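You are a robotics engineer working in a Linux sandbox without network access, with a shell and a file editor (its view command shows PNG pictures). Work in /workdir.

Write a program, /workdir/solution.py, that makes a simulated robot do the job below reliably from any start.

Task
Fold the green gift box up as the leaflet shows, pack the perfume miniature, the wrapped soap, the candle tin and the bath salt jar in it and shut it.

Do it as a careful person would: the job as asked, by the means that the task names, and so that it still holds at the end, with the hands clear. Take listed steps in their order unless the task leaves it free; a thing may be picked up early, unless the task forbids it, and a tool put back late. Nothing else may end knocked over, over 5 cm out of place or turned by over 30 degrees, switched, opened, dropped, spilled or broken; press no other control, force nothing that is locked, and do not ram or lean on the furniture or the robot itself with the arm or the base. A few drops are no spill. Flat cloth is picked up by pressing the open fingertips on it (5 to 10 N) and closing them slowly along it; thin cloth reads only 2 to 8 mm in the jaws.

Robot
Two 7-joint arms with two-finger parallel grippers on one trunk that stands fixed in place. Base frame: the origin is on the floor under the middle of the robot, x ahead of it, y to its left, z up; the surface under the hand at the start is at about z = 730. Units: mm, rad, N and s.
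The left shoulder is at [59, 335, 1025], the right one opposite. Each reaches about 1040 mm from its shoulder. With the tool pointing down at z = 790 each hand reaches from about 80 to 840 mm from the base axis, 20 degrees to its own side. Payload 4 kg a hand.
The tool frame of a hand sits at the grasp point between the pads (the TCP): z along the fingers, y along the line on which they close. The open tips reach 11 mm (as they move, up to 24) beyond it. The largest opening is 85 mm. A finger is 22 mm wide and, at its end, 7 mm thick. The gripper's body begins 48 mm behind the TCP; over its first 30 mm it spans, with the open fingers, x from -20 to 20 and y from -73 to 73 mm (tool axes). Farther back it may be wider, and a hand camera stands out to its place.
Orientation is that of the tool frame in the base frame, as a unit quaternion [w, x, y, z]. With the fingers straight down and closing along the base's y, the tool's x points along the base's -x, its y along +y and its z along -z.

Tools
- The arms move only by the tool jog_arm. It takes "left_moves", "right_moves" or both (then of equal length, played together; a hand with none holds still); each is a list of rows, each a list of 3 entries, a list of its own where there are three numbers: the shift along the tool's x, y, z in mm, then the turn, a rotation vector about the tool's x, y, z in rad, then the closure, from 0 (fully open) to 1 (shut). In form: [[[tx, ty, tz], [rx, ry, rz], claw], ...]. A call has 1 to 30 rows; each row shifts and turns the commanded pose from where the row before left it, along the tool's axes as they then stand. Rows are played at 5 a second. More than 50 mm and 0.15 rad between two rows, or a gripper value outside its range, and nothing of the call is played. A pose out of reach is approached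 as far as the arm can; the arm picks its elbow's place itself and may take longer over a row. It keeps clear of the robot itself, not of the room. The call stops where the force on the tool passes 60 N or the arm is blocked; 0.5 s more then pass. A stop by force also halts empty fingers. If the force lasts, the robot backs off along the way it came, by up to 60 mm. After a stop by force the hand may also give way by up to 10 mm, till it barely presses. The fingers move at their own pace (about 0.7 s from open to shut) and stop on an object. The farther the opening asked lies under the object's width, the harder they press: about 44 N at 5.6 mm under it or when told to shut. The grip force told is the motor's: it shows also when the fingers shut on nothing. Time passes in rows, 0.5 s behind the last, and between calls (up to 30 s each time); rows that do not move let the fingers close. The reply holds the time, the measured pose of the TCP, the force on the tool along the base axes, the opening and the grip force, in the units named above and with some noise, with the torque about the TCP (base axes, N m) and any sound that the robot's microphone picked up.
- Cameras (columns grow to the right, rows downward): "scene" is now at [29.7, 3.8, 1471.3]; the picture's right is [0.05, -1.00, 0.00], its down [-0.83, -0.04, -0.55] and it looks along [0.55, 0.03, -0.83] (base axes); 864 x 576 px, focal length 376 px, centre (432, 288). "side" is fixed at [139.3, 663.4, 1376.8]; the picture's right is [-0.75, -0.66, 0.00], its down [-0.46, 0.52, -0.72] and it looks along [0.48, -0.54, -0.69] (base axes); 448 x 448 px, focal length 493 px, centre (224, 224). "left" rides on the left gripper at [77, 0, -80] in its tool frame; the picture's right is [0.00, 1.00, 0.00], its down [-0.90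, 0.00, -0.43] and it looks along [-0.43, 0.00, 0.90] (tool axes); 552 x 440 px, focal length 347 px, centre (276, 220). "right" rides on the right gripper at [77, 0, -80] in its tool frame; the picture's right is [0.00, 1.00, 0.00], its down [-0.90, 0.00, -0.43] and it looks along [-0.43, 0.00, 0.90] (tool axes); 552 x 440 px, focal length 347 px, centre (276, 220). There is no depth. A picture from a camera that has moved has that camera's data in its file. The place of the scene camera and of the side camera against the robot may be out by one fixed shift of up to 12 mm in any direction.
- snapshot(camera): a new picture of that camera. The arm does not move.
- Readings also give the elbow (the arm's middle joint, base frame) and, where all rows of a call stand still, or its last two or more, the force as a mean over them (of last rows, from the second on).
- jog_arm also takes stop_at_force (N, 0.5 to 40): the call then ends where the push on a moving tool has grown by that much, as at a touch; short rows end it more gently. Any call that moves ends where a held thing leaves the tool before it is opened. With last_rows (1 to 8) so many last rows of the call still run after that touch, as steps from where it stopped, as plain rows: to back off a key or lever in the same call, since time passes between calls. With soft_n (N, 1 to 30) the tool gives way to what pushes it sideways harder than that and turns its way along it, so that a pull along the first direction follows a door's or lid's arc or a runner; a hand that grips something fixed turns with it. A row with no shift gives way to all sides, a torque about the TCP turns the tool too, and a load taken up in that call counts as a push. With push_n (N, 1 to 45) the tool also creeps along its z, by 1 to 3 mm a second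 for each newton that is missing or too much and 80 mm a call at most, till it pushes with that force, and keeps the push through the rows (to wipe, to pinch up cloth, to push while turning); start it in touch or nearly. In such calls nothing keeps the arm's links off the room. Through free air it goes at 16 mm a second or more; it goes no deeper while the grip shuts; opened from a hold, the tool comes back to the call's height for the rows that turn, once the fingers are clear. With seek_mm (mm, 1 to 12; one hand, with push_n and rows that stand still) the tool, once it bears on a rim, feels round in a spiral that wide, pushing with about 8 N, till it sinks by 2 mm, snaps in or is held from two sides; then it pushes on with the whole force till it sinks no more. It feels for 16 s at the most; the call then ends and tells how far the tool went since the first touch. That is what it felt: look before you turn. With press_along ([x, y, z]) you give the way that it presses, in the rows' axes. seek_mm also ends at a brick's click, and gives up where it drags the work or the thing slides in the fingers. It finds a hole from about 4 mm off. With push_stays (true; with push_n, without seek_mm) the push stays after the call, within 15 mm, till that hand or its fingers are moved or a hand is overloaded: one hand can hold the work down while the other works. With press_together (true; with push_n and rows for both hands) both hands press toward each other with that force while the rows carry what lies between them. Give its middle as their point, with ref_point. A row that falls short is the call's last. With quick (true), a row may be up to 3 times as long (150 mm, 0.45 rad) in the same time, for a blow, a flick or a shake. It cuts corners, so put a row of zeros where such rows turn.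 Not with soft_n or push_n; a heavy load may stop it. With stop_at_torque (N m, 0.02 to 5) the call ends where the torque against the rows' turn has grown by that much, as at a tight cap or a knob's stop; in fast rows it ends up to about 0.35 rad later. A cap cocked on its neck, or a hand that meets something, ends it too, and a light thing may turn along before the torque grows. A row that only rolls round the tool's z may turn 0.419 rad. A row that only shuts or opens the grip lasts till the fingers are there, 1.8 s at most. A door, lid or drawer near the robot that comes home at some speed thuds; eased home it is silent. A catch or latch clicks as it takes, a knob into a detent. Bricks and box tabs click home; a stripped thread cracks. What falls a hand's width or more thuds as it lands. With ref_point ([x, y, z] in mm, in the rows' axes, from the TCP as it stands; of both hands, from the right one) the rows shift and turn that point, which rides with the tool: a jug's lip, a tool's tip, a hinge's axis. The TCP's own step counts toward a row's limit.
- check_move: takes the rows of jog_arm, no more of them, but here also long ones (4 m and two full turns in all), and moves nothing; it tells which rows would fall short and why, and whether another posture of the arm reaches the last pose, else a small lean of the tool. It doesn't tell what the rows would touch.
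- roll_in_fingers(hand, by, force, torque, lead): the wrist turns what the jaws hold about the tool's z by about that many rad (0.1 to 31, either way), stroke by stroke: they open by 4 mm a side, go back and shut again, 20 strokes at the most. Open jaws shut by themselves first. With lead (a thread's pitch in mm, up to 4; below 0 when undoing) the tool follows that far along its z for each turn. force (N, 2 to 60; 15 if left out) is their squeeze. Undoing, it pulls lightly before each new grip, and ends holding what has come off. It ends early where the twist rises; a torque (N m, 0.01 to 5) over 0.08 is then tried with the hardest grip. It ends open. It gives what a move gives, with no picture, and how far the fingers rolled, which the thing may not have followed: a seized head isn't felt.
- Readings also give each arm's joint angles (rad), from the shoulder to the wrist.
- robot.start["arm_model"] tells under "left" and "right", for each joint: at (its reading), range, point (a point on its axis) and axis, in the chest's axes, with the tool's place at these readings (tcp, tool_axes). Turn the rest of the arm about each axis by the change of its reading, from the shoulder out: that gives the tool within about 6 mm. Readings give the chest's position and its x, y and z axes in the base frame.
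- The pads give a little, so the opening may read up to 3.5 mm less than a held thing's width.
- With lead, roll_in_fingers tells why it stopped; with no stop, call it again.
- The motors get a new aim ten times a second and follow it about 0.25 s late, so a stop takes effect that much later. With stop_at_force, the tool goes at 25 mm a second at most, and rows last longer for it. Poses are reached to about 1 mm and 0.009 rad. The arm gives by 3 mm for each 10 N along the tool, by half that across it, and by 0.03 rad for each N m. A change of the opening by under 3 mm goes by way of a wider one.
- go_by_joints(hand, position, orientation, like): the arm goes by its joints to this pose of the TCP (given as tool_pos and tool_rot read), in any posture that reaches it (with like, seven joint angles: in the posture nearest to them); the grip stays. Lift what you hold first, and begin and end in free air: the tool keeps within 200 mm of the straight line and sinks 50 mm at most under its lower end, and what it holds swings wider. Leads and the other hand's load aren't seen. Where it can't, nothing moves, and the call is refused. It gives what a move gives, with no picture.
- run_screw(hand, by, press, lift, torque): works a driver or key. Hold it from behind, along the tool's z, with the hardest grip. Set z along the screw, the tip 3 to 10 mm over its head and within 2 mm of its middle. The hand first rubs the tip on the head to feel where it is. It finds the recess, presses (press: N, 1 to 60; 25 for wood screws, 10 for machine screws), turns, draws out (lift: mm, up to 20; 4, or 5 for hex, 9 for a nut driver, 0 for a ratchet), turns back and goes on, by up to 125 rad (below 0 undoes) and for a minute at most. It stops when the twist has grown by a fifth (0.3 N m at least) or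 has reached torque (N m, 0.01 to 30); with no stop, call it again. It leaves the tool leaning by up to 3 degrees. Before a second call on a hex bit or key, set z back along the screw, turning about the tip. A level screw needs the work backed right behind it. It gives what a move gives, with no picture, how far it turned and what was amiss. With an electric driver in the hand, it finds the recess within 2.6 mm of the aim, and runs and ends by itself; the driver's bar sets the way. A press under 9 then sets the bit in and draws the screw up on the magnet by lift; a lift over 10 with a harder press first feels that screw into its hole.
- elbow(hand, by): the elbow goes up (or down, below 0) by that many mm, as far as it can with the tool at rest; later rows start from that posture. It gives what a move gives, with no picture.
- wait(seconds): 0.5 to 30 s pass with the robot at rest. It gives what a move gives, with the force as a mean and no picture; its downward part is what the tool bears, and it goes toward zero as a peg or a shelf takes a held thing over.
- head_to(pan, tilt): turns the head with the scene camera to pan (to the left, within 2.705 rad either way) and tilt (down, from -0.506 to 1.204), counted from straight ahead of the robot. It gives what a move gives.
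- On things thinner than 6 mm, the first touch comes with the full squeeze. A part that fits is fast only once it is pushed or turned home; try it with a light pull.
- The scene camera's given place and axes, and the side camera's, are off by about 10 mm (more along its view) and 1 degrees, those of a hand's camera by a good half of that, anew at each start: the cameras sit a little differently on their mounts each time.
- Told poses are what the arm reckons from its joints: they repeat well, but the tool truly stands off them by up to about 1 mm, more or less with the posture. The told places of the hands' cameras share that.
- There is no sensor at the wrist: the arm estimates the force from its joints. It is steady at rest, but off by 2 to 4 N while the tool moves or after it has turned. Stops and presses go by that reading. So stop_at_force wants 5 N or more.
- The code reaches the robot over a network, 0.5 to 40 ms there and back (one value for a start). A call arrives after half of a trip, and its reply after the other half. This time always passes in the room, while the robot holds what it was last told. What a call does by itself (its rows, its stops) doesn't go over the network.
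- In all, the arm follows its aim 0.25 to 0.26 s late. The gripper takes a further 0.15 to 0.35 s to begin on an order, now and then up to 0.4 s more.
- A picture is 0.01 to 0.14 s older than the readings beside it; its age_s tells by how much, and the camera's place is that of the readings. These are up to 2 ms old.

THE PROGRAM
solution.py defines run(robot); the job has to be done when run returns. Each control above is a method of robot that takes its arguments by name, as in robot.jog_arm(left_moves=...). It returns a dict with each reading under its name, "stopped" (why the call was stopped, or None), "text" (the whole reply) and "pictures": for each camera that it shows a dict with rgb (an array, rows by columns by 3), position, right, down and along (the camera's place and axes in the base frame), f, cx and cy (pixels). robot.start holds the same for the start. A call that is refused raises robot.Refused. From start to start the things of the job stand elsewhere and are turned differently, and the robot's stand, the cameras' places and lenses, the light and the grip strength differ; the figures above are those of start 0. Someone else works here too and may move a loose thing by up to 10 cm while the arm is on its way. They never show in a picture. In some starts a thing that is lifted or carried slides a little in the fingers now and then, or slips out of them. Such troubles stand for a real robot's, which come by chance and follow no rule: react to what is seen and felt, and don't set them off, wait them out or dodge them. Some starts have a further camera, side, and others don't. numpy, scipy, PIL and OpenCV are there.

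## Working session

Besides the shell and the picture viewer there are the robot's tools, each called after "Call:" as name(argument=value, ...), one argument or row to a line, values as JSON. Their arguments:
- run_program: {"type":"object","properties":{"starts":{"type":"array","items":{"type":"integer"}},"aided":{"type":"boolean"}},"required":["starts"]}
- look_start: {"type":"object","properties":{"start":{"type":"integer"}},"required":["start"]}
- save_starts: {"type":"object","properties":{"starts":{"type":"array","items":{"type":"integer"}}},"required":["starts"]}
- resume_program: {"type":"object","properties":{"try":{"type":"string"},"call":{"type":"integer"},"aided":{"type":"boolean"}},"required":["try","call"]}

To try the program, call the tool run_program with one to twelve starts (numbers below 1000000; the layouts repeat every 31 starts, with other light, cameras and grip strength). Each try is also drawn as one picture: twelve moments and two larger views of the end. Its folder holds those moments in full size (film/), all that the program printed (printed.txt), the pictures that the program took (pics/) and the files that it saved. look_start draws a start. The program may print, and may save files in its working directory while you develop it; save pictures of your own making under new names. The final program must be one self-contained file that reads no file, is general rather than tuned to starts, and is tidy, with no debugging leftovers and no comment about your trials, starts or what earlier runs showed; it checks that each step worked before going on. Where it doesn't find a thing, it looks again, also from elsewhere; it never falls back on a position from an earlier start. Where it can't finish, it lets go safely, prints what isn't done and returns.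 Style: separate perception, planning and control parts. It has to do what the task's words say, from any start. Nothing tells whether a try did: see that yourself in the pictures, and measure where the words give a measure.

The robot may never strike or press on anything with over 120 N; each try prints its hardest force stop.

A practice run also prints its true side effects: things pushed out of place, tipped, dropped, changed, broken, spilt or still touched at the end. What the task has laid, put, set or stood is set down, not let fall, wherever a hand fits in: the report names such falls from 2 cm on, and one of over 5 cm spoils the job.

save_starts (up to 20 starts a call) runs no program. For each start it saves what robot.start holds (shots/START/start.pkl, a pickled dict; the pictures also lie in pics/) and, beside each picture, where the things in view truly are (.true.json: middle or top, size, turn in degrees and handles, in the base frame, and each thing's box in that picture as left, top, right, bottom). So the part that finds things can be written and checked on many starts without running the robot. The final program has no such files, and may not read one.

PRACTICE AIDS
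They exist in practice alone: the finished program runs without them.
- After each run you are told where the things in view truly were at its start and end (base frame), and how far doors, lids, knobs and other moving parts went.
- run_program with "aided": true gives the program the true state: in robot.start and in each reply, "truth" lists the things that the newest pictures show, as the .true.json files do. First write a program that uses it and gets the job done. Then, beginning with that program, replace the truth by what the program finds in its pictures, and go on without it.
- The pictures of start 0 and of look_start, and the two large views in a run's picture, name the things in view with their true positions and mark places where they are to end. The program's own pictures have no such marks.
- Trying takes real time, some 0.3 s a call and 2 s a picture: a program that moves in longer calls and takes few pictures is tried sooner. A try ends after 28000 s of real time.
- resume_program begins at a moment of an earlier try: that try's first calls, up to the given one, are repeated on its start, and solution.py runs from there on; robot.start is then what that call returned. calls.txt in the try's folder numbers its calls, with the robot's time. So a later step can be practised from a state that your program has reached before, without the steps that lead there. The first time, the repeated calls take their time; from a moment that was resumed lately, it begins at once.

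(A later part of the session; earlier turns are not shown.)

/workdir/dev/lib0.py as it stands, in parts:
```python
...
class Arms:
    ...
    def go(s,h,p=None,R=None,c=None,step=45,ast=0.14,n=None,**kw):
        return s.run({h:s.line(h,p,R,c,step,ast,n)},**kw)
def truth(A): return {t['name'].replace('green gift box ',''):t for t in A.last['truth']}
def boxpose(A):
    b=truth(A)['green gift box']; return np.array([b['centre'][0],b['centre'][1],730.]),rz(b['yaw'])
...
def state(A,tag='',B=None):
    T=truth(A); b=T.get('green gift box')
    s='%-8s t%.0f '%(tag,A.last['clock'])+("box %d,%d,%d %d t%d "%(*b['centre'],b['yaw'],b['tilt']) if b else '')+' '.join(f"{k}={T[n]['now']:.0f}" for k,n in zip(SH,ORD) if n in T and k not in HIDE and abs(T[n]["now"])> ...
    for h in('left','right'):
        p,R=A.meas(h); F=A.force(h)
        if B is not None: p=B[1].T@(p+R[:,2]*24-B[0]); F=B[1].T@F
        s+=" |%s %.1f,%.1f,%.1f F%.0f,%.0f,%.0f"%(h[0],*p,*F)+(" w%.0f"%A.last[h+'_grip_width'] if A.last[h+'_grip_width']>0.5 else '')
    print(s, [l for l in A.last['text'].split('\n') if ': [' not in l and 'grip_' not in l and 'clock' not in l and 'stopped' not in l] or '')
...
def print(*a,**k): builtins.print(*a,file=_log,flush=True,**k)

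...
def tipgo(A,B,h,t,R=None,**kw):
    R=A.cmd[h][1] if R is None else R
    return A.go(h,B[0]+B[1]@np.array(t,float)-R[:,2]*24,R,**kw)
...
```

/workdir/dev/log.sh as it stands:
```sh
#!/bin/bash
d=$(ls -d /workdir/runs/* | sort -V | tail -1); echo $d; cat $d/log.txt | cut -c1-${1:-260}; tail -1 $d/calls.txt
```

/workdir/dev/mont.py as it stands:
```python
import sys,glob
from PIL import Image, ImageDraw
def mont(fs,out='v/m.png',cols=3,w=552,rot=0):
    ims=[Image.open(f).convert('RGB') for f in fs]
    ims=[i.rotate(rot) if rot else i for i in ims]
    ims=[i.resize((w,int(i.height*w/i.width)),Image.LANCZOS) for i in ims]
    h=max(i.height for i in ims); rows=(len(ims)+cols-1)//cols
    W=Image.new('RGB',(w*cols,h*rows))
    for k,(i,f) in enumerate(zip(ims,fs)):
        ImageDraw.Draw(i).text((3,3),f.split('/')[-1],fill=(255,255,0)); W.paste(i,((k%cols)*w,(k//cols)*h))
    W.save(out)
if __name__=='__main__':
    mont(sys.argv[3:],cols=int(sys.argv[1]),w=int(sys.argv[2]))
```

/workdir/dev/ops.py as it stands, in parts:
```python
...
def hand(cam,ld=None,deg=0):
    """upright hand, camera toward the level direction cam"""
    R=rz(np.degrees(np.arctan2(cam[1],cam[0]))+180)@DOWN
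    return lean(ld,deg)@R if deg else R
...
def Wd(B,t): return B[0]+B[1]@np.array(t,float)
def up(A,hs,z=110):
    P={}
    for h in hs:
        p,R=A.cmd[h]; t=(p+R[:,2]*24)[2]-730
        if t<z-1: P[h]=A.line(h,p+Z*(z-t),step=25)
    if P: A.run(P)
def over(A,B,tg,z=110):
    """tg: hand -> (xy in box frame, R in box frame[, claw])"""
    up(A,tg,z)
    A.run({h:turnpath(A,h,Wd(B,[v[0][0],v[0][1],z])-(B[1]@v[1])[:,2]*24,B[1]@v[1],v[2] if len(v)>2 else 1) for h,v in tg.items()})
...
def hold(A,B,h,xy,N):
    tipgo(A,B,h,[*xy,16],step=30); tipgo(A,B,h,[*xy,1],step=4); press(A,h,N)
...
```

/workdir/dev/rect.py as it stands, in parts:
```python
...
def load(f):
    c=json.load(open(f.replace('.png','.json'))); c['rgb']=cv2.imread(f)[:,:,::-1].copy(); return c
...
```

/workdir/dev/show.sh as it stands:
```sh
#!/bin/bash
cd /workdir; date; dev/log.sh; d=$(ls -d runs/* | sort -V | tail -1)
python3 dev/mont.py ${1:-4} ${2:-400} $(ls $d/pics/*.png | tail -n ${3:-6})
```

Call:
resume_program(
  try="runs/027_start22",
  call=227,
  aided=true,
)

```text
start 22: the program ran to its end; ended at 443 s after 49 calls; force stops 0; side effects: none; picture: runs/031_start22/film.png
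truly, at the start (base frame, mm): green gift box middle [383.0, 244.0, 731.0], turned -58.0 degrees; perfume miniature middle [448.0, -196.0, 749.0], turned 75.0 degrees; green gift box inside top [384.0, 245.0, 733.0], turned -58.0 degrees; wrapped soap middle [470.0, -114.0, 749.0], turned 79.0 degrees; candle tin middle [544.0, -222.0, 750.0], turned 75.0 degrees; bath salt jar middle [566.0, -141.0, 751.0], turned 75.0 degrees; goods board middle [505.0, -168.0, 734.0], turned 75.0 degrees; green gift box lid middle [541.0, 342.0, 731.0], turned to 0.0 degrees (shut 90.0, open 0.0); green gift box right lid wing middle [599.0, 254.0, 731.0], turned to 0.0 degrees (shut 90.0, open 0.0); green gift box back wall middle [464.0, 295.0, 731.0], turned to -0.0 degrees (shut 90.0, open 0.0); green gift box right back ear middle [525.0, 196.0, 731.0], turned to 0.0 degrees (shut 90.0, open 0.0); green gift box lid flap middle [614.0, 388.0, 731.0], turned to 0.0 degrees (shut 90.0, open 0.0); green gift box left lid wing middle [487.0, 434.0, 731.0], turned to 0.0 degrees (shut 90.0, open 0.0); green gift box left back ear middle [403.0, 392.0, 731.0], turned to 0.0 degrees (shut 90.0, open 0.0); green gift box right side middle [444.0, 146.0, 731.0], turned to 0.0 degrees (shut 90.0, open 0.0); gift box leaflet middle [848.0, 229.0, 863.0], turned -90.0 degrees
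truly, at the end (base frame, mm): green gift box middle [398.0, 164.0, 732.0], turned -76.0 degrees; green gift box inside top [400.0, 164.0, 733.0], turned -76.0 degrees; wrapped soap middle [470.0, -114.0, 749.0], turned 79.0 degrees; candle tin middle [544.0, -222.0, 750.0], turned 75.0 degrees; bath salt jar middle [566.0, -141.0, 751.0], turned 75.0 degrees; green gift box wall top middle [327.0, 146.0, 770.0], turned to 87.8 degrees (shut 90.0, open 0.0); green gift box front wall middle [324.0, 145.0, 751.0], turned to 89.2 degrees (shut 90.0, open 0.0); green gift box inner wall middle [330.0, 147.0, 751.0], turned to 91.2 degrees (shut 90.0, open 0.0); green gift box right side middle [422.0, 70.0, 751.0], turned to 88.9 degrees (shut 90.0, open 0.0); green gift box left side middle [375.0, 258.0, 751.0], turned to 88.9 degrees (shut 90.0, open 0.0); green gift box left back ear middle [455.0, 256.0, 751.0], turned to 77.9 degrees (shut 90.0, open 0.0); green gift box right back ear middle [493.0, 109.0, 751.0], turned to 75.2 degrees (shut 90.0, open 0.0); green gift box back wall middle [491.0, 187.0, 732.0], turned to -0.1 degrees (shut 90.0, open 0.0); green gift box lid middle [573.0, 207.0, 761.0], turned to 24.1 degrees (shut 90.0, open 0.0); green gift box left lid wing middle [547.0, 296.0, 775.0], turned to 89.7 degrees (shut 90.0, open 0.0); green gift box right lid wing middle [592.0, 117.0, 775.0], turned to 91.1 degrees (shut 90.0, open 0.0)
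truly, parts that move: green gift box lid turns from 90 (shut) to 0 (open) degrees: 0 at the start, 0 to 51.6 on the way, 24.1 at the end; green gift box right lid wing turns from 90 (shut) to 0 (open) degrees: 0 at the start, 0 to 91.2 on the way, 91.1 at the end; green gift box back wall turns from 90 (shut) to 0 (open) degrees: -0 at the start, -0.1 to -0 on the way, -0.1 at the end; green gift box right back ear turns from 90 (shut) to 0 (open) degrees: 0 at the start, 0 to 75.2 on the way, 75.2 at the end; green gift box lid flap turns from 90 (shut) to 0 (open) degrees: 0 at the start, 0 to 93.4 on the way, 89.8 at the end; green gift box left lid wing turns from 90 (shut) to 0 (open) degrees: 0 at the start, 0 to 89.8 on the way, 89.7 at the end; green gift box left back ear turns from 90 (shut) to 0 (open) degrees: 0 at the start, 0 to 77.9 on the way, 77.9 at the end; green gift box right side turns from 90 (shut) to 0 (open) degrees: 0 at the start, 0 to 88.9 on the way, 88.9 at the end
```

```bash
cd /workdir; dev/show.sh 3 448 9
```

```text
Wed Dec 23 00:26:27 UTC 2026
/workdir/runs/031_start22
hold     t389 box 402,170,731 -76 t0 Lbe=78 Rbe=75 Fl=90 |l -1.0,284.3,111.3 F-2,2,1 |r 9.4,-29.3,7.5 F2,-2,27 
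in       t393 box 402,170,731 -76 t0 Rbe=75 Lw=90 Rw=91 Fl=93 |l 0.3,269.9,1.3 F-1,13,0 |r 9.2,-29.6,7.5 F0,-0,26 
4/12     t394 box 402,171,731 -76 t0 Rbe=75 Lid=9 Lw=90 Rw=91 Fl=93 |l -0.8,263.7,43.7 F-4,12,4 |r 9.0,-29.9,7.4 F0,-1,26 
6/30     t396 box 402,171,731 -76 t0 Rbe=75 Lid=24 Lw=90 Rw=91 Fl=93 |l -0.8,242.8,89.2 F-3,9,3 |r 9.0,-30.0,7.4 F0,-1,26 
6/50     t397 box 401,171,731 -76 t0 Rbe=75 Lid=49 Lw=90 Rw=91 Fl=90 |l -0.8,207.2,122.5 F-2,6,4 |r 9.0,-30.0,7.4 F0,-1,26 
off      t400 box 401,171,731 -76 t0 Rbe=75 Lid=16 Lw=90 Rw=91 Fl=90 |l 0.7,284.4,24.3 F-1,1,2 |r 9.0,-29.9,7.4 F2,-2,27 
0/21     t401 box 401,171,731 -76 t0 Rbe=75 Lid=17 Lw=90 Rw=91 Fl=90 |l 0.2,263.3,28.1 F-3,8,2 |r 8.9,-30.0,7.4 F1,-2,26 
14/31    t403 box 401,171,731 -76 t0 Rbe=75 Lid=41 Lw=90 Rw=91 Fl=90 |l -0.4,227.7,89.5 F-2,5,2 |r 8.9,-30.0,7.4 F0,-1,26 
30/34    t404 box 401,171,731 -76 t0 Rbe=75 Lid=52 Lw=90 Rw=91 Fl=90 |l 0.8,183.9,129.8 F-2,2,1 |r 8.9,-30.0,7.4 F0,-1,26 
45/35    t406 box 401,171,731 -76 t0 Lbe=78 Rbe=75 Lid=25 Fl=90 |l 0.9,141.2,153.1 F-2,3,-1 |r 8.9,-29.9,7.4 F-0,-1,26 
55/35    t407 box 401,171,731 -76 t0 Lbe=78 Rbe=75 Lid=25 Fl=90 |l 1.2,111.6,162.3 F-3,2,-0 |r 8.9,-29.9,7.4 F0,-0,26 
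70/35    t409 box 402,171,731 -76 t0 Lbe=78 Rbe=75 Lid=25 Rw=91 |l 1.2,68.8,165.2 F-3,0,0 |r 8.9,-29.9,7.4 F0,-1,27 
84/38    t410 box 402,171,731 -76 t0 Lbe=78 Rbe=75 Lid=25 Rw=91 |l 0.6,22.7,154.1 F-2,3,0 |r 8.9,-29.9,7.4 F1,-0,27 
held     t412 box 402,171,731 -76 t0 Lbe=78 Rbe=75 Lid=25 Rw=91 |l 0.8,22.6,153.1 F-2,2,2 |r 8.9,-29.9,7.4 F1,-0,27 
hoff     t413 box 395,163,732 -76 t0 Lbe=78 Rbe=75 Lid=24 Lw=90 |l 0.8,22.8,153.0 F-2,2,2 |r 28.5,-66.7,61.7 F-0,0,-1 
stop     t416 box 398,164,732 -76 t0 Lbe=78 Rbe=75 Lid=24 Lw=90 |l 0.8,22.8,153.0 F-2,2,2 |r 9.8,-93.3,14.7 F-0,1,0 
82/55    t417 box 398,164,732 -76 t0 Lbe=78 Rbe=75 Lid=24 Lw=90 |l 1.5,-2.9,131.8 F-3,1,-0 |r 9.4,-93.1,15.3 F-0,1,-0 
80/72    t418 box 398,164,732 -76 t0 Lbe=78 Rbe=75 Lid=24 Lw=90 |l 1.2,-22.1,103.5 F-3,3,2 |r 9.5,-93.1,15.2 F0,1,-0 
79/85    t420 box 398,164,732 -76 t0 Lbe=78 Rbe=75 Lid=24 Lw=90 |l 1.4,-32.6,77.2 F-2,1,1 |r 9.5,-93.1,15.3 F-1,-0,0 
80/91    t421 box 398,164,732 -76 t0 Lbe=78 Rbe=75 Lid=24 Lw=90 |l 1.2,-35.9,62.2 F-1,1,1 |r 9.5,-93.1,15.3 F0,1,-0 
85/91    t423 box 398,164,732 -76 t0 Lbe=78 Rbe=75 Lid=24 Lw=90 |l 1.4,-41.7,50.4 F-1,2,2 |r 9.4,-93.1,15.3 F-1,0,0 
91/89    t425 box 398,164,732 -76 t0 Lbe=78 Rbe=75 Lid=24 Lw=90 |l 1.0,-47.4,39.2 F-1,3,2 |r 9.4,-93.1,15.3 F-0,0,0 
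press    t426 box 398,164,732 -76 t0 Lbe=78 Rbe=75 Lid=24 Lw=90 |l 1.2,-47.7,33.7 F-2,2,1 |r 9.4,-93.1,15.3 F-0,-1,1 
held     t429 box 398,164,732 -76 t0 Lbe=78 Rbe=75 Lid=24 Lw=90 |l 1.4,-47.5,34.0 F-3,2,2 |r 9.2,-93.1,15.7 F1,-1,-0 
off      t432 box 398,164,732 -76 t0 Lbe=78 Rbe=75 Lid=24 Lw=90 |l 1.0,-47.7,104.1 F-2,1,0 |r 9.4,-93.1,15.3 F0,-1,0 
wait     t436 box 398,164,732 -76 t0 Lbe=78 Rbe=75 Lid=24 Lw=90 |l 1.0,-47.6,103.8 F-2,1,-0 |r 9.4,-93.1,15.3 F-0,-1,-1 
wait     t439 box 398,164,732 -76 t0 Lbe=78 Rbe=75 Lid=24 Lw=90 |l 1.0,-47.6,103.8 F-2,1,1 |r 9.4,-93.1,15.3 F-1,-0,-0 
wait     t443 box 398,164,732 -76 t0 Lbe=78 Rbe=75 Lid=24 Lw=90 |l 0.9,-47.7,103.8 F-3,2,0 |r 9.4,-93.1,15.3 F-1,1,0 
276 442.8 s snapshot
```

View /workdir/v/m.png

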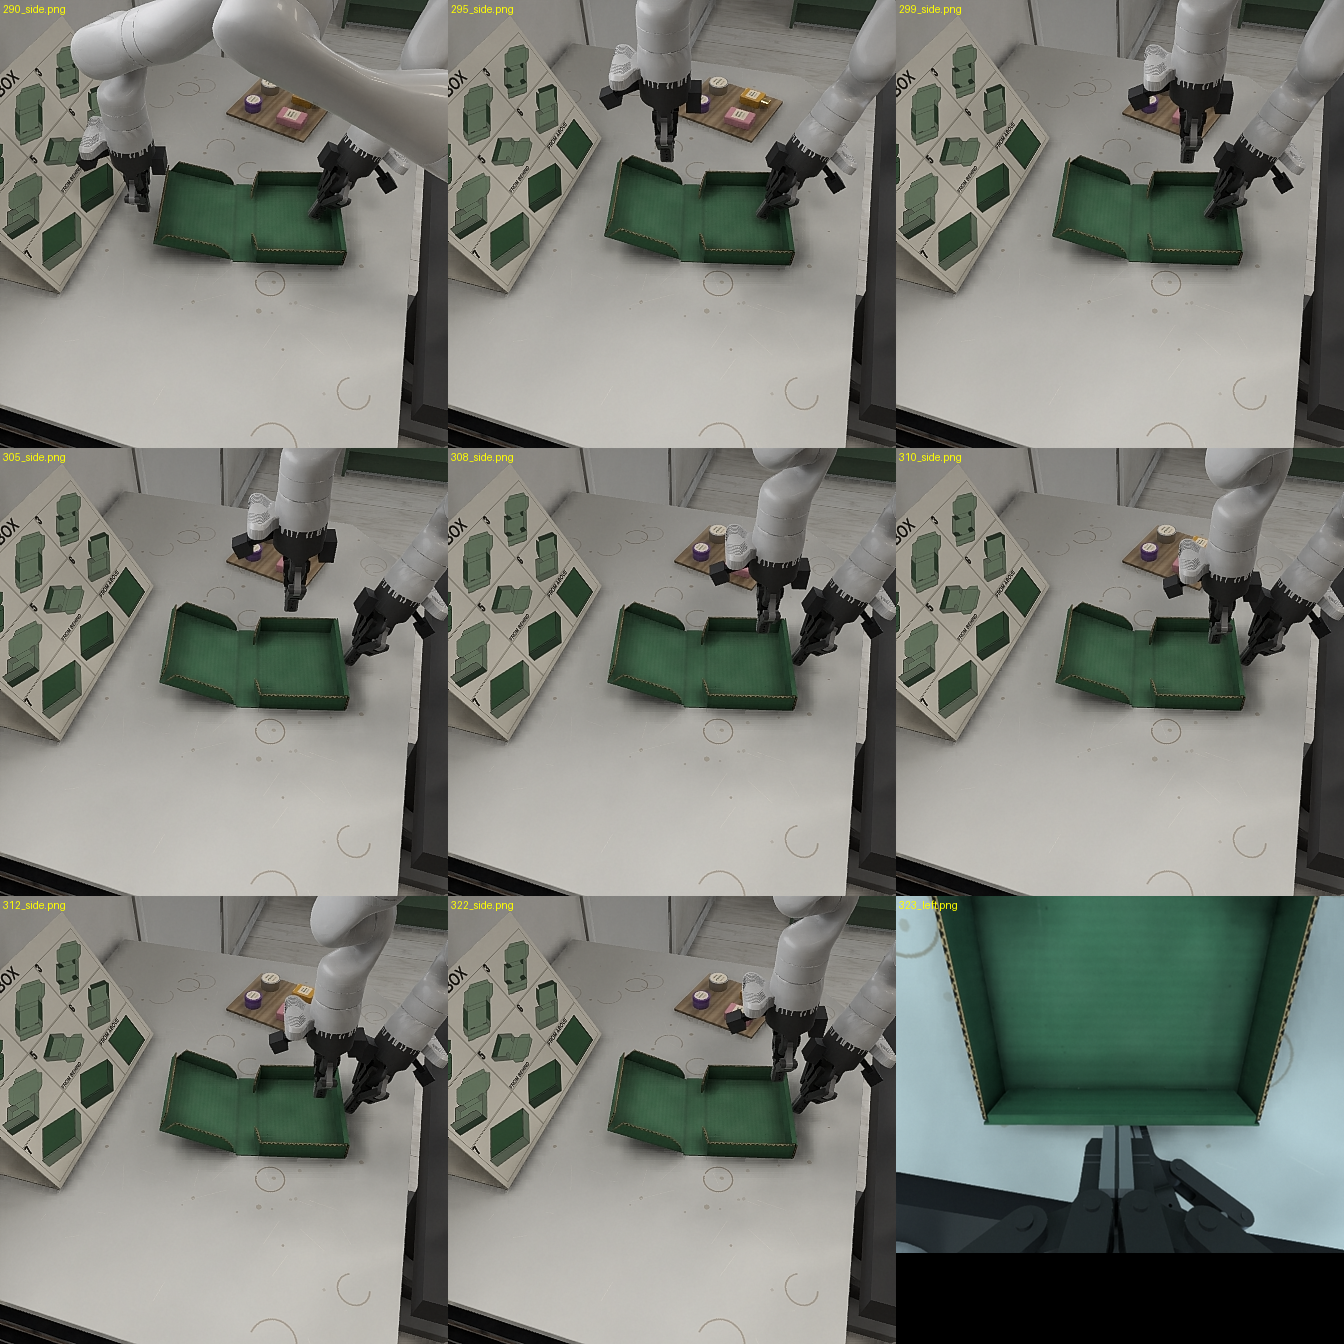

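```bash
cd /workdir; python3 - <<'E'
import json,glob
f=sorted(glob.glob('shots/22/pics/*side*.true.json'))
d=json.load(open(f[0]))
for t in (d if isinstance(d,list) else d.get('things',d)):
    if any(k in t['name'] for k in ('lid','back wall','inside','goal','soap')): print(t)
E
```

```text
{'name': 'green gift box inside', 'top': [384.0, 245.0, 733.0], 'size': [166.0, 116.0], 'yaw': -58.0}
{'name': 'wrapped soap', 'centre': [470.0, -114.0, 749.0], 'size': [42.0, 62.0, 22.0], 'yaw': 79.0, 'tilt': 0, 'foot_top_z': [738.0, 760.0], 'box': [276, 107, 308, 131]}
{'name': 'green gift box lid', 'centre': [541.0, 342.0, 731.0], 'moves': 'turns', 'axis': [0.53, -0.85, 0.0], 'pivot': [480.0, 305.0, 731.0], 'now': 0.0, 'shut_open': [90.0, 0.0], 'box': [146, 229, 252, 335]}
{'name': 'green gift box right lid wing', 'centre': [599.0, 254.0, 731.0], 'handles': [[610.0, 251.0, 731.0]], 'moves': 'turns', 'axis': [-0.85, -0.53, 0.0], 'pivot': [590.0, 264.0, 731.0], 'now': 0.0, 'shut_open': [90.0, 0.0], 'box': [150, 222, 219, 245]}
{'name': 'green gift box back wall', 'centre': [464.0, 295.0, 731.0], 'moves': 'turns', 'axis': [0.53, -0.85, 0.0], 'pivot': [448.0, 284.0, 731.0], 'now': -0.0, 'shut_open': [90.0, 0.0], 'box': [222, 223, 275, 316]}
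{'name': 'green gift box lid flap', 'centre': [614.0, 388.0, 731.0], 'handles': [[620.0, 392.0, 731.0]], 'moves': 'turns', 'axis': [0.53, -0.85, 0.0], 'pivot': [602.0, 380.0, 731.0], 'now': 0.0, 'shut_open': [90.0, 0.0], 'box': [132, 248, 165, 332]}
{'name': 'green gift box left lid wing', 'centre': [487.0, 434.0, 731.0], 'handles': [[490.0, 445.0, 731.0]], 'moves': 'turns', 'axis': [0.85, 0.53, 0.0], 'pivot': [492.0, 421.0, 731.0], 'now': 0.0, 'shut_open': [90.0, 0.0], 'box': [170, 314, 249, 348]}
```

```bash
cd /workdir; cat >> dev/ops.py <<'E'
def lidpt(a,th,d):
    """point on the lid's outer face, d from its hinge"""
    a,b=np.radians(a),np.radians(a+th)
    return np.array([0,76.5+38*np.cos(a)+d*np.cos(b)+1.5*np.sin(b),1.5+38*np.sin(a)+d*np.sin(b)-1.5*np.cos(b)])
def bwang(A):
    T=truth(A); B=boxpose(A)
    if 'back wall' in T: return T['back wall']['now']
    if 'lid' in T:
        p=B[1].T@(np.array(T['lid']['pivot'])-B[0]); return np.degrees(np.arctan2(p[2]-1.3,p[1]-76.5))
    return np.nan
def follow(A,B,h,K,x=0,n=4,snap=()):
    """keys: back wall angle, lid angle, d, dz, lean"""
    K=np.array(K,float)
    for k in range(1,len(K)):
        pts=[]; m=max(n,int(abs(K[k][4]-K[k-1][4])/7)+1)
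        for s in np.arange(1,m+1)/m:
            a,th,d,dz,ln=K[k-1]+s*(K[k]-K[k-1]); R=B[1]@hand([0,1],[0,1],ln)
            pts.append((Wd(B,lidpt(a,th,d)+[x,0,dz])-R@[-10.6,0,24],R,1))
        A.run({h:pts}); state(A,'%d/%d/%d a=%.0f'%(*K[k][:3],bwang(A)),B)
        if k in snap: A.r.snapshot(camera='side')
E
cat > dev/e17.py <<'E'
def run(robot):
    HIDE.update(['Ls','Rs','Lfe','Rfe','FW','IW','WT','Lbe','Rbe','BW'])
    A=Arms(robot); A.claw={'left':1,'right':1}
    robot.snapshot(camera='side'); A.last=robot.wait(seconds=0.5); B=boxpose(A); h='left'
    over(A,B,{'right':((10,-20),hand([0,-1],[0.3,-0.9],30))})
    hold(A,B,'right',(10,-20),38); state(A,'hold',B)
    B=boxpose(A)
    tipgo(A,B,h,[0,285,8],step=25); tipgo(A,B,h,[0,285,-1],step=4)
    tipgo(A,B,h,[0,259.2+10.6-7,-1],step=4); state(A,'in',B)
    follow(A,B,h,[(0,0,138,0,0),(4,12,138,0,0),(6,30,139,0,0),(6,50,140,0,0)])
    tipgo(A,B,h,[0,270,100],step=15); tipgo(A,B,h,[0,285,20],step=25); state(A,'off',B)
    follow(A,B,h,[(0,16,155,-24,0),(0,17,143,-22,0),(8,38,143,-22,8),(10,62,121,0,18),(8,84,110,0,30),(3,90,60,0,30),(0,93,17,0,30),
      (10,84,19,0,30),(25,72,22,0,30),(45,58,25,0,30),(62,50,28,0,30),(75,46,30,0,30)],snap=(4,6,8,11))
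    A.last=robot.wait(seconds=3); state(A,'held',B)
    follow(A,B,h,[(75,46,30,0,30),(40,45,32,0,30),(15,40,40,0,30)],snap=(2,))
    tipgo(A,B,h,[0,200,50]); state(A,'off a=%.0f'%bwang(A),B)
    up(A,['right'],60); robot.snapshot(camera='side')
E
cat dev/lib0.py dev/ops.py dev/e17.py > solution.py
```

```text
(no output)
```

Call:
resume_program(
  try="runs/027_start22",
  call=227,
  aided=true,
)

```text
start 22: the program ran to its end; ended at 424 s after 39 calls; force stops 0; side effects: none; picture: runs/032_start22/film.png
truly, at the start (base frame, mm): green gift box middle [383.0, 244.0, 731.0], turned -58.0 degrees; perfume miniature middle [448.0, -196.0, 749.0], turned 75.0 degrees; green gift box inside top [384.0, 245.0, 733.0], turned -58.0 degrees; wrapped soap middle [470.0, -114.0, 749.0], turned 79.0 degrees; candle tin middle [544.0, -222.0, 750.0], turned 75.0 degrees; bath salt jar middle [566.0, -141.0, 751.0], turned 75.0 degrees; goods board middle [505.0, -168.0, 734.0], turned 75.0 degrees; green gift box lid middle [541.0, 342.0, 731.0], turned to 0.0 degrees (shut 90.0, open 0.0); green gift box right lid wing middle [599.0, 254.0, 731.0], turned to 0.0 degrees (shut 90.0, open 0.0); green gift box back wall middle [464.0, 295.0, 731.0], turned to -0.0 degrees (shut 90.0, open 0.0); green gift box right back ear middle [525.0, 196.0, 731.0], turned to 0.0 degrees (shut 90.0, open 0.0); green gift box lid flap middle [614.0, 388.0, 731.0], turned to 0.0 degrees (shut 90.0, open 0.0); green gift box left lid wing middle [487.0, 434.0, 731.0], turned to 0.0 degrees (shut 90.0, open 0.0); green gift box left back ear middle [403.0, 392.0, 731.0], turned to 0.0 degrees (shut 90.0, open 0.0); green gift box right side middle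 [444.0, 146.0, 731.0], turned to 0.0 degrees (shut 90.0, open 0.0); gift box leaflet middle [848.0, 229.0, 863.0], turned -90.0 degrees
truly, at the end (base frame, mm): green gift box middle [399.0, 167.0, 731.0], turned -76.0 degrees; perfume miniature middle [448.0, -196.0, 749.0], turned 75.0 degrees; green gift box inside top [401.0, 167.0, 733.0], turned -76.0 degrees; wrapped soap middle [470.0, -114.0, 749.0], turned 79.0 degrees; green gift box wall top middle [328.0, 149.0, 770.0], turned to 87.8 degrees (shut 90.0, open 0.0); green gift box inner wall middle [331.0, 150.0, 751.0], turned to 91.2 degrees (shut 90.0, open 0.0); green gift box front wall middle [325.0, 148.0, 751.0], turned to 89.2 degrees (shut 90.0, open 0.0); green gift box lid middle [533.0, 200.0, 813.0], turned to 44.9 degrees (shut 90.0, open 0.0); green gift box lid flap middle [545.0, 203.0, 885.0], turned to 89.7 degrees (shut 90.0, open 0.0); green gift box right side middle [423.0, 73.0, 751.0], turned to 88.7 degrees (shut 90.0, open 0.0); green gift box left lid wing middle [499.0, 287.0, 821.0], turned to 87.8 degrees (shut 90.0, open 0.0); green gift box right lid wing middle [543.0, 108.0, 821.0], turned to 90.6 degrees (shut 90.0, open 0.0); green gift box left side middle [376.0, 261.0, 751.0], turned to 88.9 degrees (shut 90.0, open 0.0); green gift box back wall middle [490.0, 189.0, 739.0], turned to 23.6 degrees (shut 90.0, open 0.0); green gift box right back ear middle [492.0, 112.0, 751.0], turned to 79.2 degrees (shut 90.0, open 0.0); green gift box left back ear middle [456.0, 258.0, 751.0], turned to 79.5 degrees (shut 90.0, open 0.0)
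truly, parts that move: green gift box lid turns from 90 (shut) to 0 (open) degrees: 0 at the start, 0 to 90 on the way, 44.9 at the end; green gift box right lid wing turns from 90 (shut) to 0 (open) degrees: 0 at the start, 0 to 91.2 on the way, 90.6 at the end; green gift box back wall turns from 90 (shut) to 0 (open) degrees: -0 at the start, -0 to 53.8 on the way, 23.6 at the end; green gift box right back ear turns from 90 (shut) to 0 (open) degrees: 0 at the start, 0 to 79.7 on the way, 79.2 at the end; green gift box lid flap turns from 90 (shut) to 0 (open) degrees: 0 at the start, 0 to 92.7 on the way, 89.7 at the end; green gift box left lid wing turns from 90 (shut) to 0 (open) degrees: 0 at the start, 0 to 89.8 on the way, 87.8 at the end; green gift box left back ear turns from 90 (shut) to 0 (open) degrees: 0 at the start, 0 to 119 on the way, 79.5 at the end; green gift box right side turns from 90 (shut) to 0 (open) degrees: 0 at the start, 0 to 88.9 on the way, 88.7 at the end
```

```bash
cd /workdir; dev/show.sh 3 400 6
```

```text
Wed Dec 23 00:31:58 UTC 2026
/workdir/runs/032_start22
hold     t389 box 402,170,731 -76 t0 Fl=90 |l -1.0,284.2,111.4 F-2,2,1 |r 9.7,-19.2,8.3 F1,-1,38 
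in       t394 box 402,170,731 -76 t0 Lw=90 Rw=91 Fl=92 |l 0.2,270.4,2.1 F-1,13,-1 |r 9.6,-19.1,8.3 F0,-1,36 
4/12/138 a=7 t395 box 402,170,731 -76 t0 Lid=10 Lw=90 Rw=91 Fl=93 |l 0.1,263.9,44.5 F0,11,2 |r 9.5,-19.2,8.2 F1,-1,36 
6/30/139 a=9 t396 box 402,170,731 -76 t0 Lid=26 Lw=90 Fl=93 |l -0.3,242.4,89.2 F-2,8,5 |r 9.5,-19.2,8.2 F0,-1,36 
6/50/140 a=6 t398 box 402,170,731 -76 t0 Lid=50 Lw=90 Fl=90 |l -0.3,206.1,122.8 F-4,5,4 |r 9.3,-19.5,8.0 F0,-1,36 
off      t401 box 402,170,731 -76 t0 Lid=16 Lw=90 Fl=90 |l 0.7,284.9,21.3 F-3,1,2 |r 9.2,-19.5,8.1 F1,-2,36 
0/17/143 a=-0 t402 box 402,170,731 -76 t0 Lid=17 Lw=90 Rw=91 Fl=90 |l 0.4,263.3,21.2 F-3,5,2 |r 9.2,-19.5,8.1 F0,-1,36 
8/38/143 a=7 t404 box 402,171,731 -76 t0 Lid=37 Lw=90 Rw=91 Fl=90 |l 1.2,225.1,86.8 F-2,2,1 |r 9.2,-19.4,8.0 F0,-1,36 
10/62/121 a=13 t405 box 402,171,731 -76 t0 Lid=60 Lw=90 Rw=91 Fl=90 |l 0.8,162.9,120.3 F-0,2,-2 |r 9.1,-19.3,8.0 F0,-2,36 
8/84/110 a=12 t406 box 402,171,731 -76 t0 Lid=82 Lw=90 Rw=91 Fl=90 |l 0.9,120.6,112.5 F-1,2,0 |r 9.1,-19.3,8.0 F0,-1,37 
3/90/60 a=8 t408 box 402,171,731 -76 t0 Lid=86 Lw=90 Rw=91 Fl=90 |l 0.8,122.0,59.4 F-2,4,1 |r 9.1,-19.3,8.0 F1,-1,37 
0/93/17 a=1 t409 box 402,171,731 -76 t0 Lid=85 Lw=90 Rw=91 Fl=90 |l 0.3,126.9,14.9 F-2,5,3 |r 9.1,-19.3,8.1 F2,-1,37 
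10/84/19 a=11 t410 box 402,171,731 -76 t0 Lid=79 Lw=90 Rw=91 Fl=90 |l 0.2,125.0,21.6 F-1,5,-1 |r 9.1,-19.4,8.1 F2,-1,38 
25/72/22 a=17 t412 box 402,171,731 -76 t0 Lid=81 Lw=90 Rw=91 Fl=90 |l 0.6,120.3,34.4 F-1,4,-1 |r 9.0,-19.4,8.1 F2,-1,37 
45/58/25 a=19 t413 box 402,171,731 -76 t0 Lid=90 Lw=90 Rw=91 Fl=90 |l -0.0,109.7,48.0 F-3,5,0 |r 9.0,-19.4,8.1 F2,-1,37 
62/50/28 a=37 t414 box 402,171,731 -76 t0 Lid=81 Lw=88 Rw=91 Fl=90 |l 0.0,97.5,57.2 F-3,7,-1 |r 9.0,-19.4,8.1 F2,-2,37 
75/46/30 a=51 t416 box 402,171,731 -76 t0 Lid=73 Lw=88 Rw=91 Fl=90 |l -0.1,87.4,61.5 F-4,10,3 |r 9.0,-19.5,8.0 F2,-2,37 
held     t419 box 402,171,731 -76 t0 Lid=71 Lw=88 Rw=91 Fl=90 |l -0.0,85.1,62.2 F-5,6,5 |r 8.9,-19.6,8.0 F2,-2,37 
40/45/32 a=32 t421 box 402,171,731 -76 t0 Lid=60 Lw=88 Rw=91 Fl=90 |l 1.1,118.6,53.9 F-2,-0,-0 |r 8.9,-19.6,8.0 F2,-2,36 
15/40/40 a=25 t422 box 402,171,731 -76 t0 Lid=46 Lw=88 Rw=91 Fl=90 |l 0.8,145.6,38.6 F-3,1,1 |r 8.9,-19.6,8.0 F2,-2,36 
off a=25 t423 box 402,171,731 -76 t0 Lid=46 Lw=88 Rw=91 Fl=90 |l 0.5,199.4,51.6 F-3,1,0 |r 8.9,-19.6,8.1 F2,-3,36 
266 424.3 s snapshot
```

View /workdir/v/m.png

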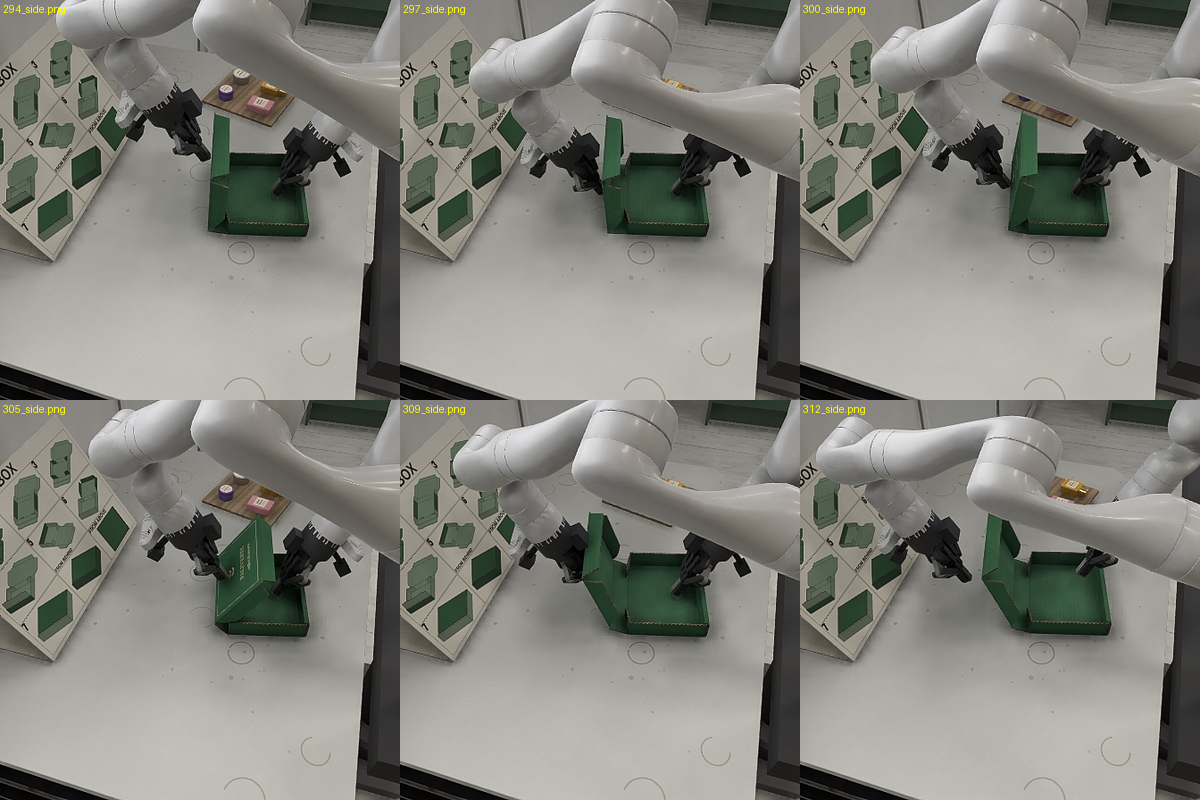

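```bash
cd /workdir; cat > dev/e18.py <<'E'
def run(robot):
    HIDE.update(['Ls','Rs','Lfe','Rfe','FW','IW','WT','BW'])
    A=Arms(robot); A.claw={'left':1,'right':1}
    robot.snapshot(camera='side'); A.last=robot.wait(seconds=0.5); B=boxpose(A); h='left'
    over(A,B,{'right':((10,-20),hand([0,-1],[0.3,-0.9],30)),'left':((0,257.7),hand([-1,0]),0.65)})
    hold(A,B,'right',(10,-20),25); state(A,'hold',B)
    B=boxpose(A)
    tipgo(A,B,h,[0,257.7,40],step=25); tipgo(A,B,h,[0,257.7,10],step=10)
    A.go(h,c=1); state(A,'pinch',B)
    def P(a,c=1,pull=2,lift=0):
        R=B[1]@hand([-1,0],[0,-1],0.75*a+1e-6); r=181.2+pull; t=np.radians(a)
        return (Wd(B,[0,76.5+r*np.cos(t),1.5+r*np.sin(t)])-R[:,2]*(24+8.5+lift),R,c)
    for a0,a1 in((0,15),(15,30),(30,58)):
        A.run({h:[P(a) for a in np.linspace(a0,a1,5)[1:]]}); state(A,'%d a=%.0f'%(a1,bwang(A)),B)
    robot.snapshot(camera='side'); A.last=robot.wait(seconds=2)
    A.run({h:[P(a,pull=0) for a in np.linspace(58,24,6)[1:]]}); state(A,'down a=%.0f'%bwang(A),B)
    A.run({h:[P(24,0.65,0)]}); A.run({h:[P(24,0.65,0,20),P(24,0.65,0,45)]}); state(A,'open a=%.0f'%bwang(A),B)
    over(A,B,{h:((0,285),hand([0,1]))},z=125)
    tipgo(A,B,h,[0,285,30],step=25); state(A,'off a=%.0f'%bwang(A),B)
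    follow(A,B,h,[(19,0,160,-28,0),(19,0,143,-28,0),(45,5,143,-26,0),(70,8,143,-24,0),(80,10,120,0,0),(88,22,122,0,0),(89,38,124,0,0)],snap=(3,6))
    A.last=robot.wait(seconds=3); state(A,'held a=%.0f'%bwang(A),B)
    follow(A,B,h,[(89,38,124,0,0),(70,20,122,0,0),(45,15,143,-25,0),(30,10,160,-25,0)])
    state(A,'off a=%.0f'%bwang(A),B)
    up(A,['right'],60); robot.snapshot(camera='side')
E
cat dev/lib0.py dev/ops.py dev/e18.py > solution.py
```

```text
(no output)
```

Call:
resume_program(
  try="runs/027_start22",
  call=227,
  aided=true,
)

```text
start 22: the program ran to its end; ended at 426 s after 36 calls; force stops 0; side effects: none; picture: runs/033_start22/film.png
truly, at the start (base frame, mm): green gift box middle [383.0, 244.0, 731.0], turned -58.0 degrees; perfume miniature middle [448.0, -196.0, 749.0], turned 75.0 degrees; green gift box inside top [384.0, 245.0, 733.0], turned -58.0 degrees; wrapped soap middle [470.0, -114.0, 749.0], turned 79.0 degrees; candle tin middle [544.0, -222.0, 750.0], turned 75.0 degrees; bath salt jar middle [566.0, -141.0, 751.0], turned 75.0 degrees; goods board middle [505.0, -168.0, 734.0], turned 75.0 degrees; green gift box lid middle [541.0, 342.0, 731.0], turned to 0.0 degrees (shut 90.0, open 0.0); green gift box right lid wing middle [599.0, 254.0, 731.0], turned to 0.0 degrees (shut 90.0, open 0.0); green gift box back wall middle [464.0, 295.0, 731.0], turned to -0.0 degrees (shut 90.0, open 0.0); green gift box right back ear middle [525.0, 196.0, 731.0], turned to 0.0 degrees (shut 90.0, open 0.0); green gift box lid flap middle [614.0, 388.0, 731.0], turned to 0.0 degrees (shut 90.0, open 0.0); green gift box left lid wing middle [487.0, 434.0, 731.0], turned to 0.0 degrees (shut 90.0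, open 0.0); green gift box left back ear middle [403.0, 392.0, 731.0], turned to 0.0 degrees (shut 90.0, open 0.0); green gift box right side middle [444.0, 146.0, 731.0], turned to 0.0 degrees (shut 90.0, open 0.0); gift box leaflet middle [848.0, 229.0, 863.0], turned -90.0 degrees
truly, at the end (base frame, mm): green gift box middle [400.0, 167.0, 731.0], turned -76.0 degrees; perfume miniature middle [448.0, -196.0, 749.0], turned 75.0 degrees; green gift box inside top [402.0, 167.0, 733.0], turned -76.0 degrees; wrapped soap middle [470.0, -114.0, 749.0], turned 79.0 degrees; candle tin middle [544.0, -222.0, 750.0], turned 75.0 degrees; bath salt jar middle [566.0, -141.0, 751.0], turned 75.0 degrees; green gift box lid flap middle [624.0, 222.0, 820.0], turned to 89.8 degrees (shut 90.0, open 0.0); green gift box wall top middle [329.0, 149.0, 770.0], turned to 87.7 degrees (shut 90.0, open 0.0); green gift box inner wall middle [332.0, 150.0, 751.0], turned to 91.2 degrees (shut 90.0, open 0.0); green gift box front wall middle [325.0, 148.0, 751.0], turned to 89.2 degrees (shut 90.0, open 0.0); green gift box lid middle [571.0, 209.0, 771.0], turned to 24.3 degrees (shut 90.0, open 0.0); green gift box right side middle [423.0, 73.0, 751.0], turned to 88.6 degrees (shut 90.0, open 0.0); green gift box left side middle [377.0, 261.0, 751.0], turned to 88.6 degrees (shut 90.0, open 0.0); green gift box left lid wing middle [545.0, 297.0, 785.0], turned to 89.8 degrees (shut 90.0, open 0.0); green gift box right lid wing middle [588.0, 119.0, 785.0], turned to 91.1 degrees (shut 90.0, open 0.0); green gift box right back ear middle [495.0, 112.0, 751.0], turned to 75.5 degrees (shut 90.0, open 0.0)
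truly, parts that move: green gift box lid turns from 90 (shut) to 0 (open) degrees: 0 at the start, 0 to 66.5 on the way, 24.3 at the end; green gift box right lid wing turns from 90 (shut) to 0 (open) degrees: 0 at the start, 0 to 91.2 on the way, 91.1 at the end; green gift box back wall turns from 90 (shut) to 0 (open) degrees: -0 at the start, -0 to 26.8 on the way, 5.9 at the end; green gift box right back ear turns from 90 (shut) to 0 (open) degrees: 0 at the start, 0 to 79.3 on the way, 75.5 at the end; green gift box lid flap turns from 90 (shut) to 0 (open) degrees: 0 at the start, 0 to 90.4 on the way, 89.8 at the end; green gift box left lid wing turns from 90 (shut) to 0 (open) degrees: 0 at the start, 0 to 89.8 on the way, 89.8 at the end; green gift box left back ear turns from 90 (shut) to 0 (open) degrees: 0 at the start, 0 to 79.7 on the way, 78.1 at the end; green gift box right side turns from 90 (shut) to 0 (open) degrees: 0 at the start, 0 to 88.9 on the way, 88.6 at the end
```

```bash
cd /workdir; dev/show.sh 4 340 4
```

```text
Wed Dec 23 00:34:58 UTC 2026
/workdir/runs/033_start22
hold     t389 box 402,170,731 -76 t0 Lbe=78 Rbe=75 Fl=90 |l 0.5,258.1,110.1 F-2,1,0 w30 |r 9.3,-19.1,8.3 F-1,2,23 
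pinch    t394 box 402,170,731 -76 t0 Rbe=75 Lw=90 Rw=91 Fl=90 |l -0.2,257.9,10.3 F-2,-1,-1 w3 |r 9.3,-19.1,8.3 F-2,2,21 
15 a=10  t395 box 402,170,731 -76 t0 Rbe=75 Lid=6 Lw=90 Rw=91 Fl=84 |l -0.1,250.2,56.3 F-3,-4,-1 w3 |r 9.3,-19.0,8.3 F-1,2,20 
30 a=19  t397 box 402,170,731 -76 t0 Rbe=76 Lid=14 Lw=90 Rw=91 Fl=80 |l 0.1,230.6,98.8 F-2,-4,-4 w3 |r 9.3,-18.9,8.3 F-2,2,20 
58 a=36  t398 box 402,170,735 -76 t3 Rbe=77 Lid=39 Lw=90 Rw=91 Fl=68 |l -0.1,165.8,162.6 F-6,-1,-6 w3 |r 9.7,-18.9,10.5 F1,0,24 
down a=13 t402 box 403,170,731 -77 t0 Lbe=78 Rbe=76 Lid=15 Lw=90 Rw=91 Fl=80 |l 1.1,238.5,85.5 F-1,-5,-2 w3 |r 9.8,-18.7,8.1 F-1,3,21 
open a=7 t405 box 403,170,731 -77 t0 Lbe=78 Rbe=76 Lid=14 Lw=90 Rw=91 Fl=79 |l 0.0,225.8,126.4 F-1,0,-1 w30 |r 9.8,-18.7,8.1 F-1,2,20 
off a=7  t410 box 403,170,731 -77 t0 Lbe=78 Rbe=76 Lid=14 Lw=90 Rw=91 Fl=79 |l 0.7,285.1,30.2 F-1,2,1 |r 9.8,-18.8,8.1 F1,2,23 
19/0/143 a=7 t411 box 403,170,731 -77 t0 Lbe=78 Rbe=76 Lid=15 Lw=90 Rw=91 Fl=80 |l 1.0,260.0,31.9 F-2,4,2 |r 9.8,-18.8,8.1 F1,2,21 
45/5/143 a=19 t412 box 403,170,731 -77 t0 Lbe=78 Rbe=76 Lid=36 Lw=90 Rw=91 Fl=80 |l 0.5,207.4,111.5 F-2,4,1 |r 9.8,-18.8,8.1 F1,2,21 
70/8/143 a=21 t414 box 403,170,731 -77 t0 Lbe=78 Rbe=76 Lid=66 Lw=90 Rw=91 Fl=80 |l 0.7,131.5,153.1 F-5,3,2 |r 9.8,-18.8,8.1 F1,1,20 
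80/10/120 a=10 t415 box 403,170,731 -77 t0 Lbe=78 Rbe=76 Lid=47 Lw=90 Fl=90 |l 0.6,95.1,159.1 F-2,0,0 |r 9.7,-18.9,8.1 F1,1,22 
88/22/122 a=6 t416 box 403,170,731 -77 t0 Lbe=78 Rbe=76 Lid=29 Lw=90 Rw=91 |l 0.8,48.0,154.7 F-2,0,2 |r 9.7,-18.9,8.1 F0,2,21 
89/38/124 a=6 t418 box 403,170,731 -77 t0 Lbe=78 Rbe=76 Lid=29 Lw=90 Rw=91 |l 0.5,14.9,139.7 F-1,1,2 |r 9.7,-18.9,8.1 F1,2,21 
held a=6 t421 box 403,170,731 -77 t0 Lbe=78 Rbe=76 Lid=29 Lw=90 Rw=91 Fl=90 |l 0.9,14.8,139.7 F-2,0,2 |r 9.6,-18.8,8.1 F1,2,21 
70/20/122 a=6 t422 box 403,170,731 -77 t0 Lbe=78 Rbe=76 Lid=29 Lw=90 Rw=91 Fl=90 |l 0.1,102.3,159.2 F-2,1,0 |r 9.6,-18.8,8.1 F1,1,22 
45/15/143 a=6 t424 box 403,170,731 -77 t0 Lbe=78 Rbe=76 Lid=29 Lw=90 Rw=91 Fl=90 |l 0.7,187.1,126.7 F-3,2,1 |r 9.6,-18.9,8.1 F-1,1,22 
30/10/160 a=6 t425 box 403,170,731 -77 t0 Lbe=78 Rbe=76 Lid=24 Lw=90 Rw=91 Fl=90 |l 0.5,243.9,97.5 F-2,1,0 |r 9.6,-18.9,8.1 F0,1,22 
off a=6  t425 box 403,170,731 -77 t0 Lbe=78 Rbe=76 Lid=24 Lw=90 Rw=91 Fl=90 |l 0.5,243.9,97.5 F-2,1,0 |r 9.6,-18.9,8.1 F0,1,22 
263 426.3 s snapshot
```

View /workdir/v/m.png

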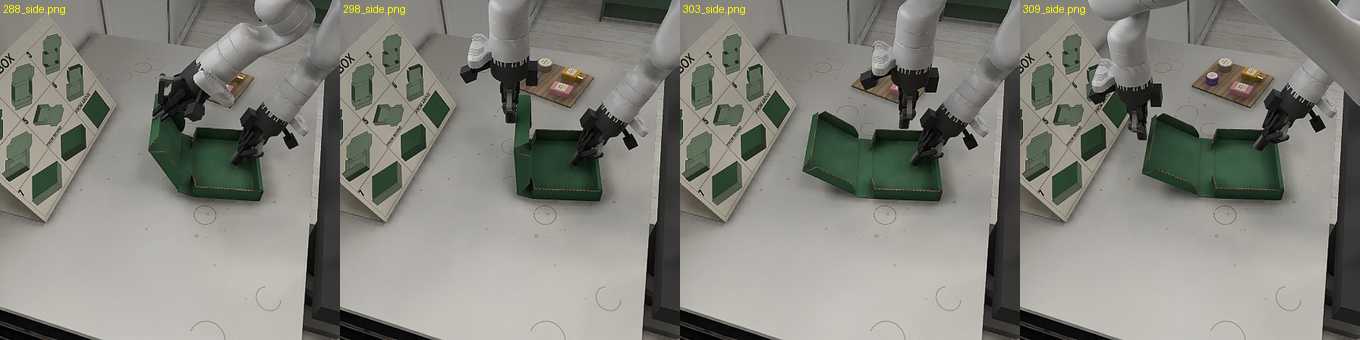

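```bash
cd /workdir; cat > dev/e19.py <<'E'
def corner(A,B,h,pts,ln,tag,x=0):
    P=[]
    for q in pts:
        R=B[1]@hand([0,1],[0,1],(q[2] if len(q)>2 else ln)+1e-6); P.append((Wd(B,[x,q[0],q[1]])-R@[-10.6,0,24],R,1))
    A.run({h:P}); state(A,'%s a=%.0f'%(tag,bwang(A)),B)
def run(robot):
    HIDE.update(['Ls','Rs','Lfe','Rfe','FW','IW','WT','BW'])
    A=Arms(robot); A.claw={'left':1,'right':1}
    robot.snapshot(camera='side'); A.last=robot.wait(seconds=0.5); B=boxpose(A); h='left'
    over(A,B,{'right':((10,-20),hand([0,-1],[0.3,-0.9],30))})
    hold(A,B,'right',(10,-20),45); state(A,'hold',B)
    B=boxpose(A)
    tipgo(A,B,h,[0,285,8],step=25); tipgo(A,B,h,[0,285,-1],step=4)
    tipgo(A,B,h,[0,259.2+10.6-7,-1],step=4)
    follow(A,B,h,[(0,0,138,0,0),(4,12,138,0,0),(6,30,139,0,0),(6,50,140,0,0)])
    tipgo(A,B,h,[0,270,100],step=15); tipgo(A,B,h,[0,285,20],step=25)
    follow(A,B,h,[(0,16,155,-24,0),(0,17,143,-22,0),(8,38,143,-22,8),(10,62,121,0,16),(8,88,110,0,16),(3,95,60,0,16),(0,98,15,0,16)])
    corner(A,B,h,[(114,10),(113,6),(110,5),(107,5)],16,'in'); robot.snapshot(camera='side')
    def arc(a,give,lead):
        t=np.radians(a); r=38-give; return (76.5+r*np.cos(t)-lead*np.sin(t)+1,5+r*np.sin(t)+lead*np.cos(t))
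    corner(A,B,h,[arc(a,9,a/3) for a in (4,8,12,16)],16,'16')
    corner(A,B,h,[arc(a,8,6) for a in (22,28,34,40)],16,'40')
    corner(A,B,h,[arc(a,6,7) for a in (46,52,58,64)],16,'64'); robot.snapshot(camera='side')
    corner(A,B,h,[(100,38),(115,34),(135,25),(165,20)],16,'off')
    up(A,['right'],60); B=boxpose(A)
    tipgo(A,B,'right',[10,-105,60]); tipgo(A,B,'right',[10,-100,18],step=15); tipgo(A,B,'right',[10,-90,18],step=4); state(A,'stop',B)
    corner(A,B,h,[(150,9),(130,9),(112,9),(104,10),(98,12)],16,'re')
    corner(A,B,h,[(93,14),(88,16),(83,18)],16,'p1')
    corner(A,B,h,[(78,20),(74,22),(70,22)],16,'p2')
    corner(A,B,h,[(66,22),(62,22)],16,'p3'); robot.snapshot(camera='side')
    for _ in range(3): A.last=robot.wait(seconds=5); state(A,'held a=%.0f'%bwang(A),B)
    corner(A,B,h,[(70,22),(80,22),(90,22),(105,22),(125,22)],16,'off')
    A.last=robot.wait(seconds=3); state(A,'rest a=%.0f'%bwang(A),B); robot.snapshot(camera='side')
E
cat dev/lib0.py dev/ops.py dev/e19.py > solution.py
```

```text
(no output)
```

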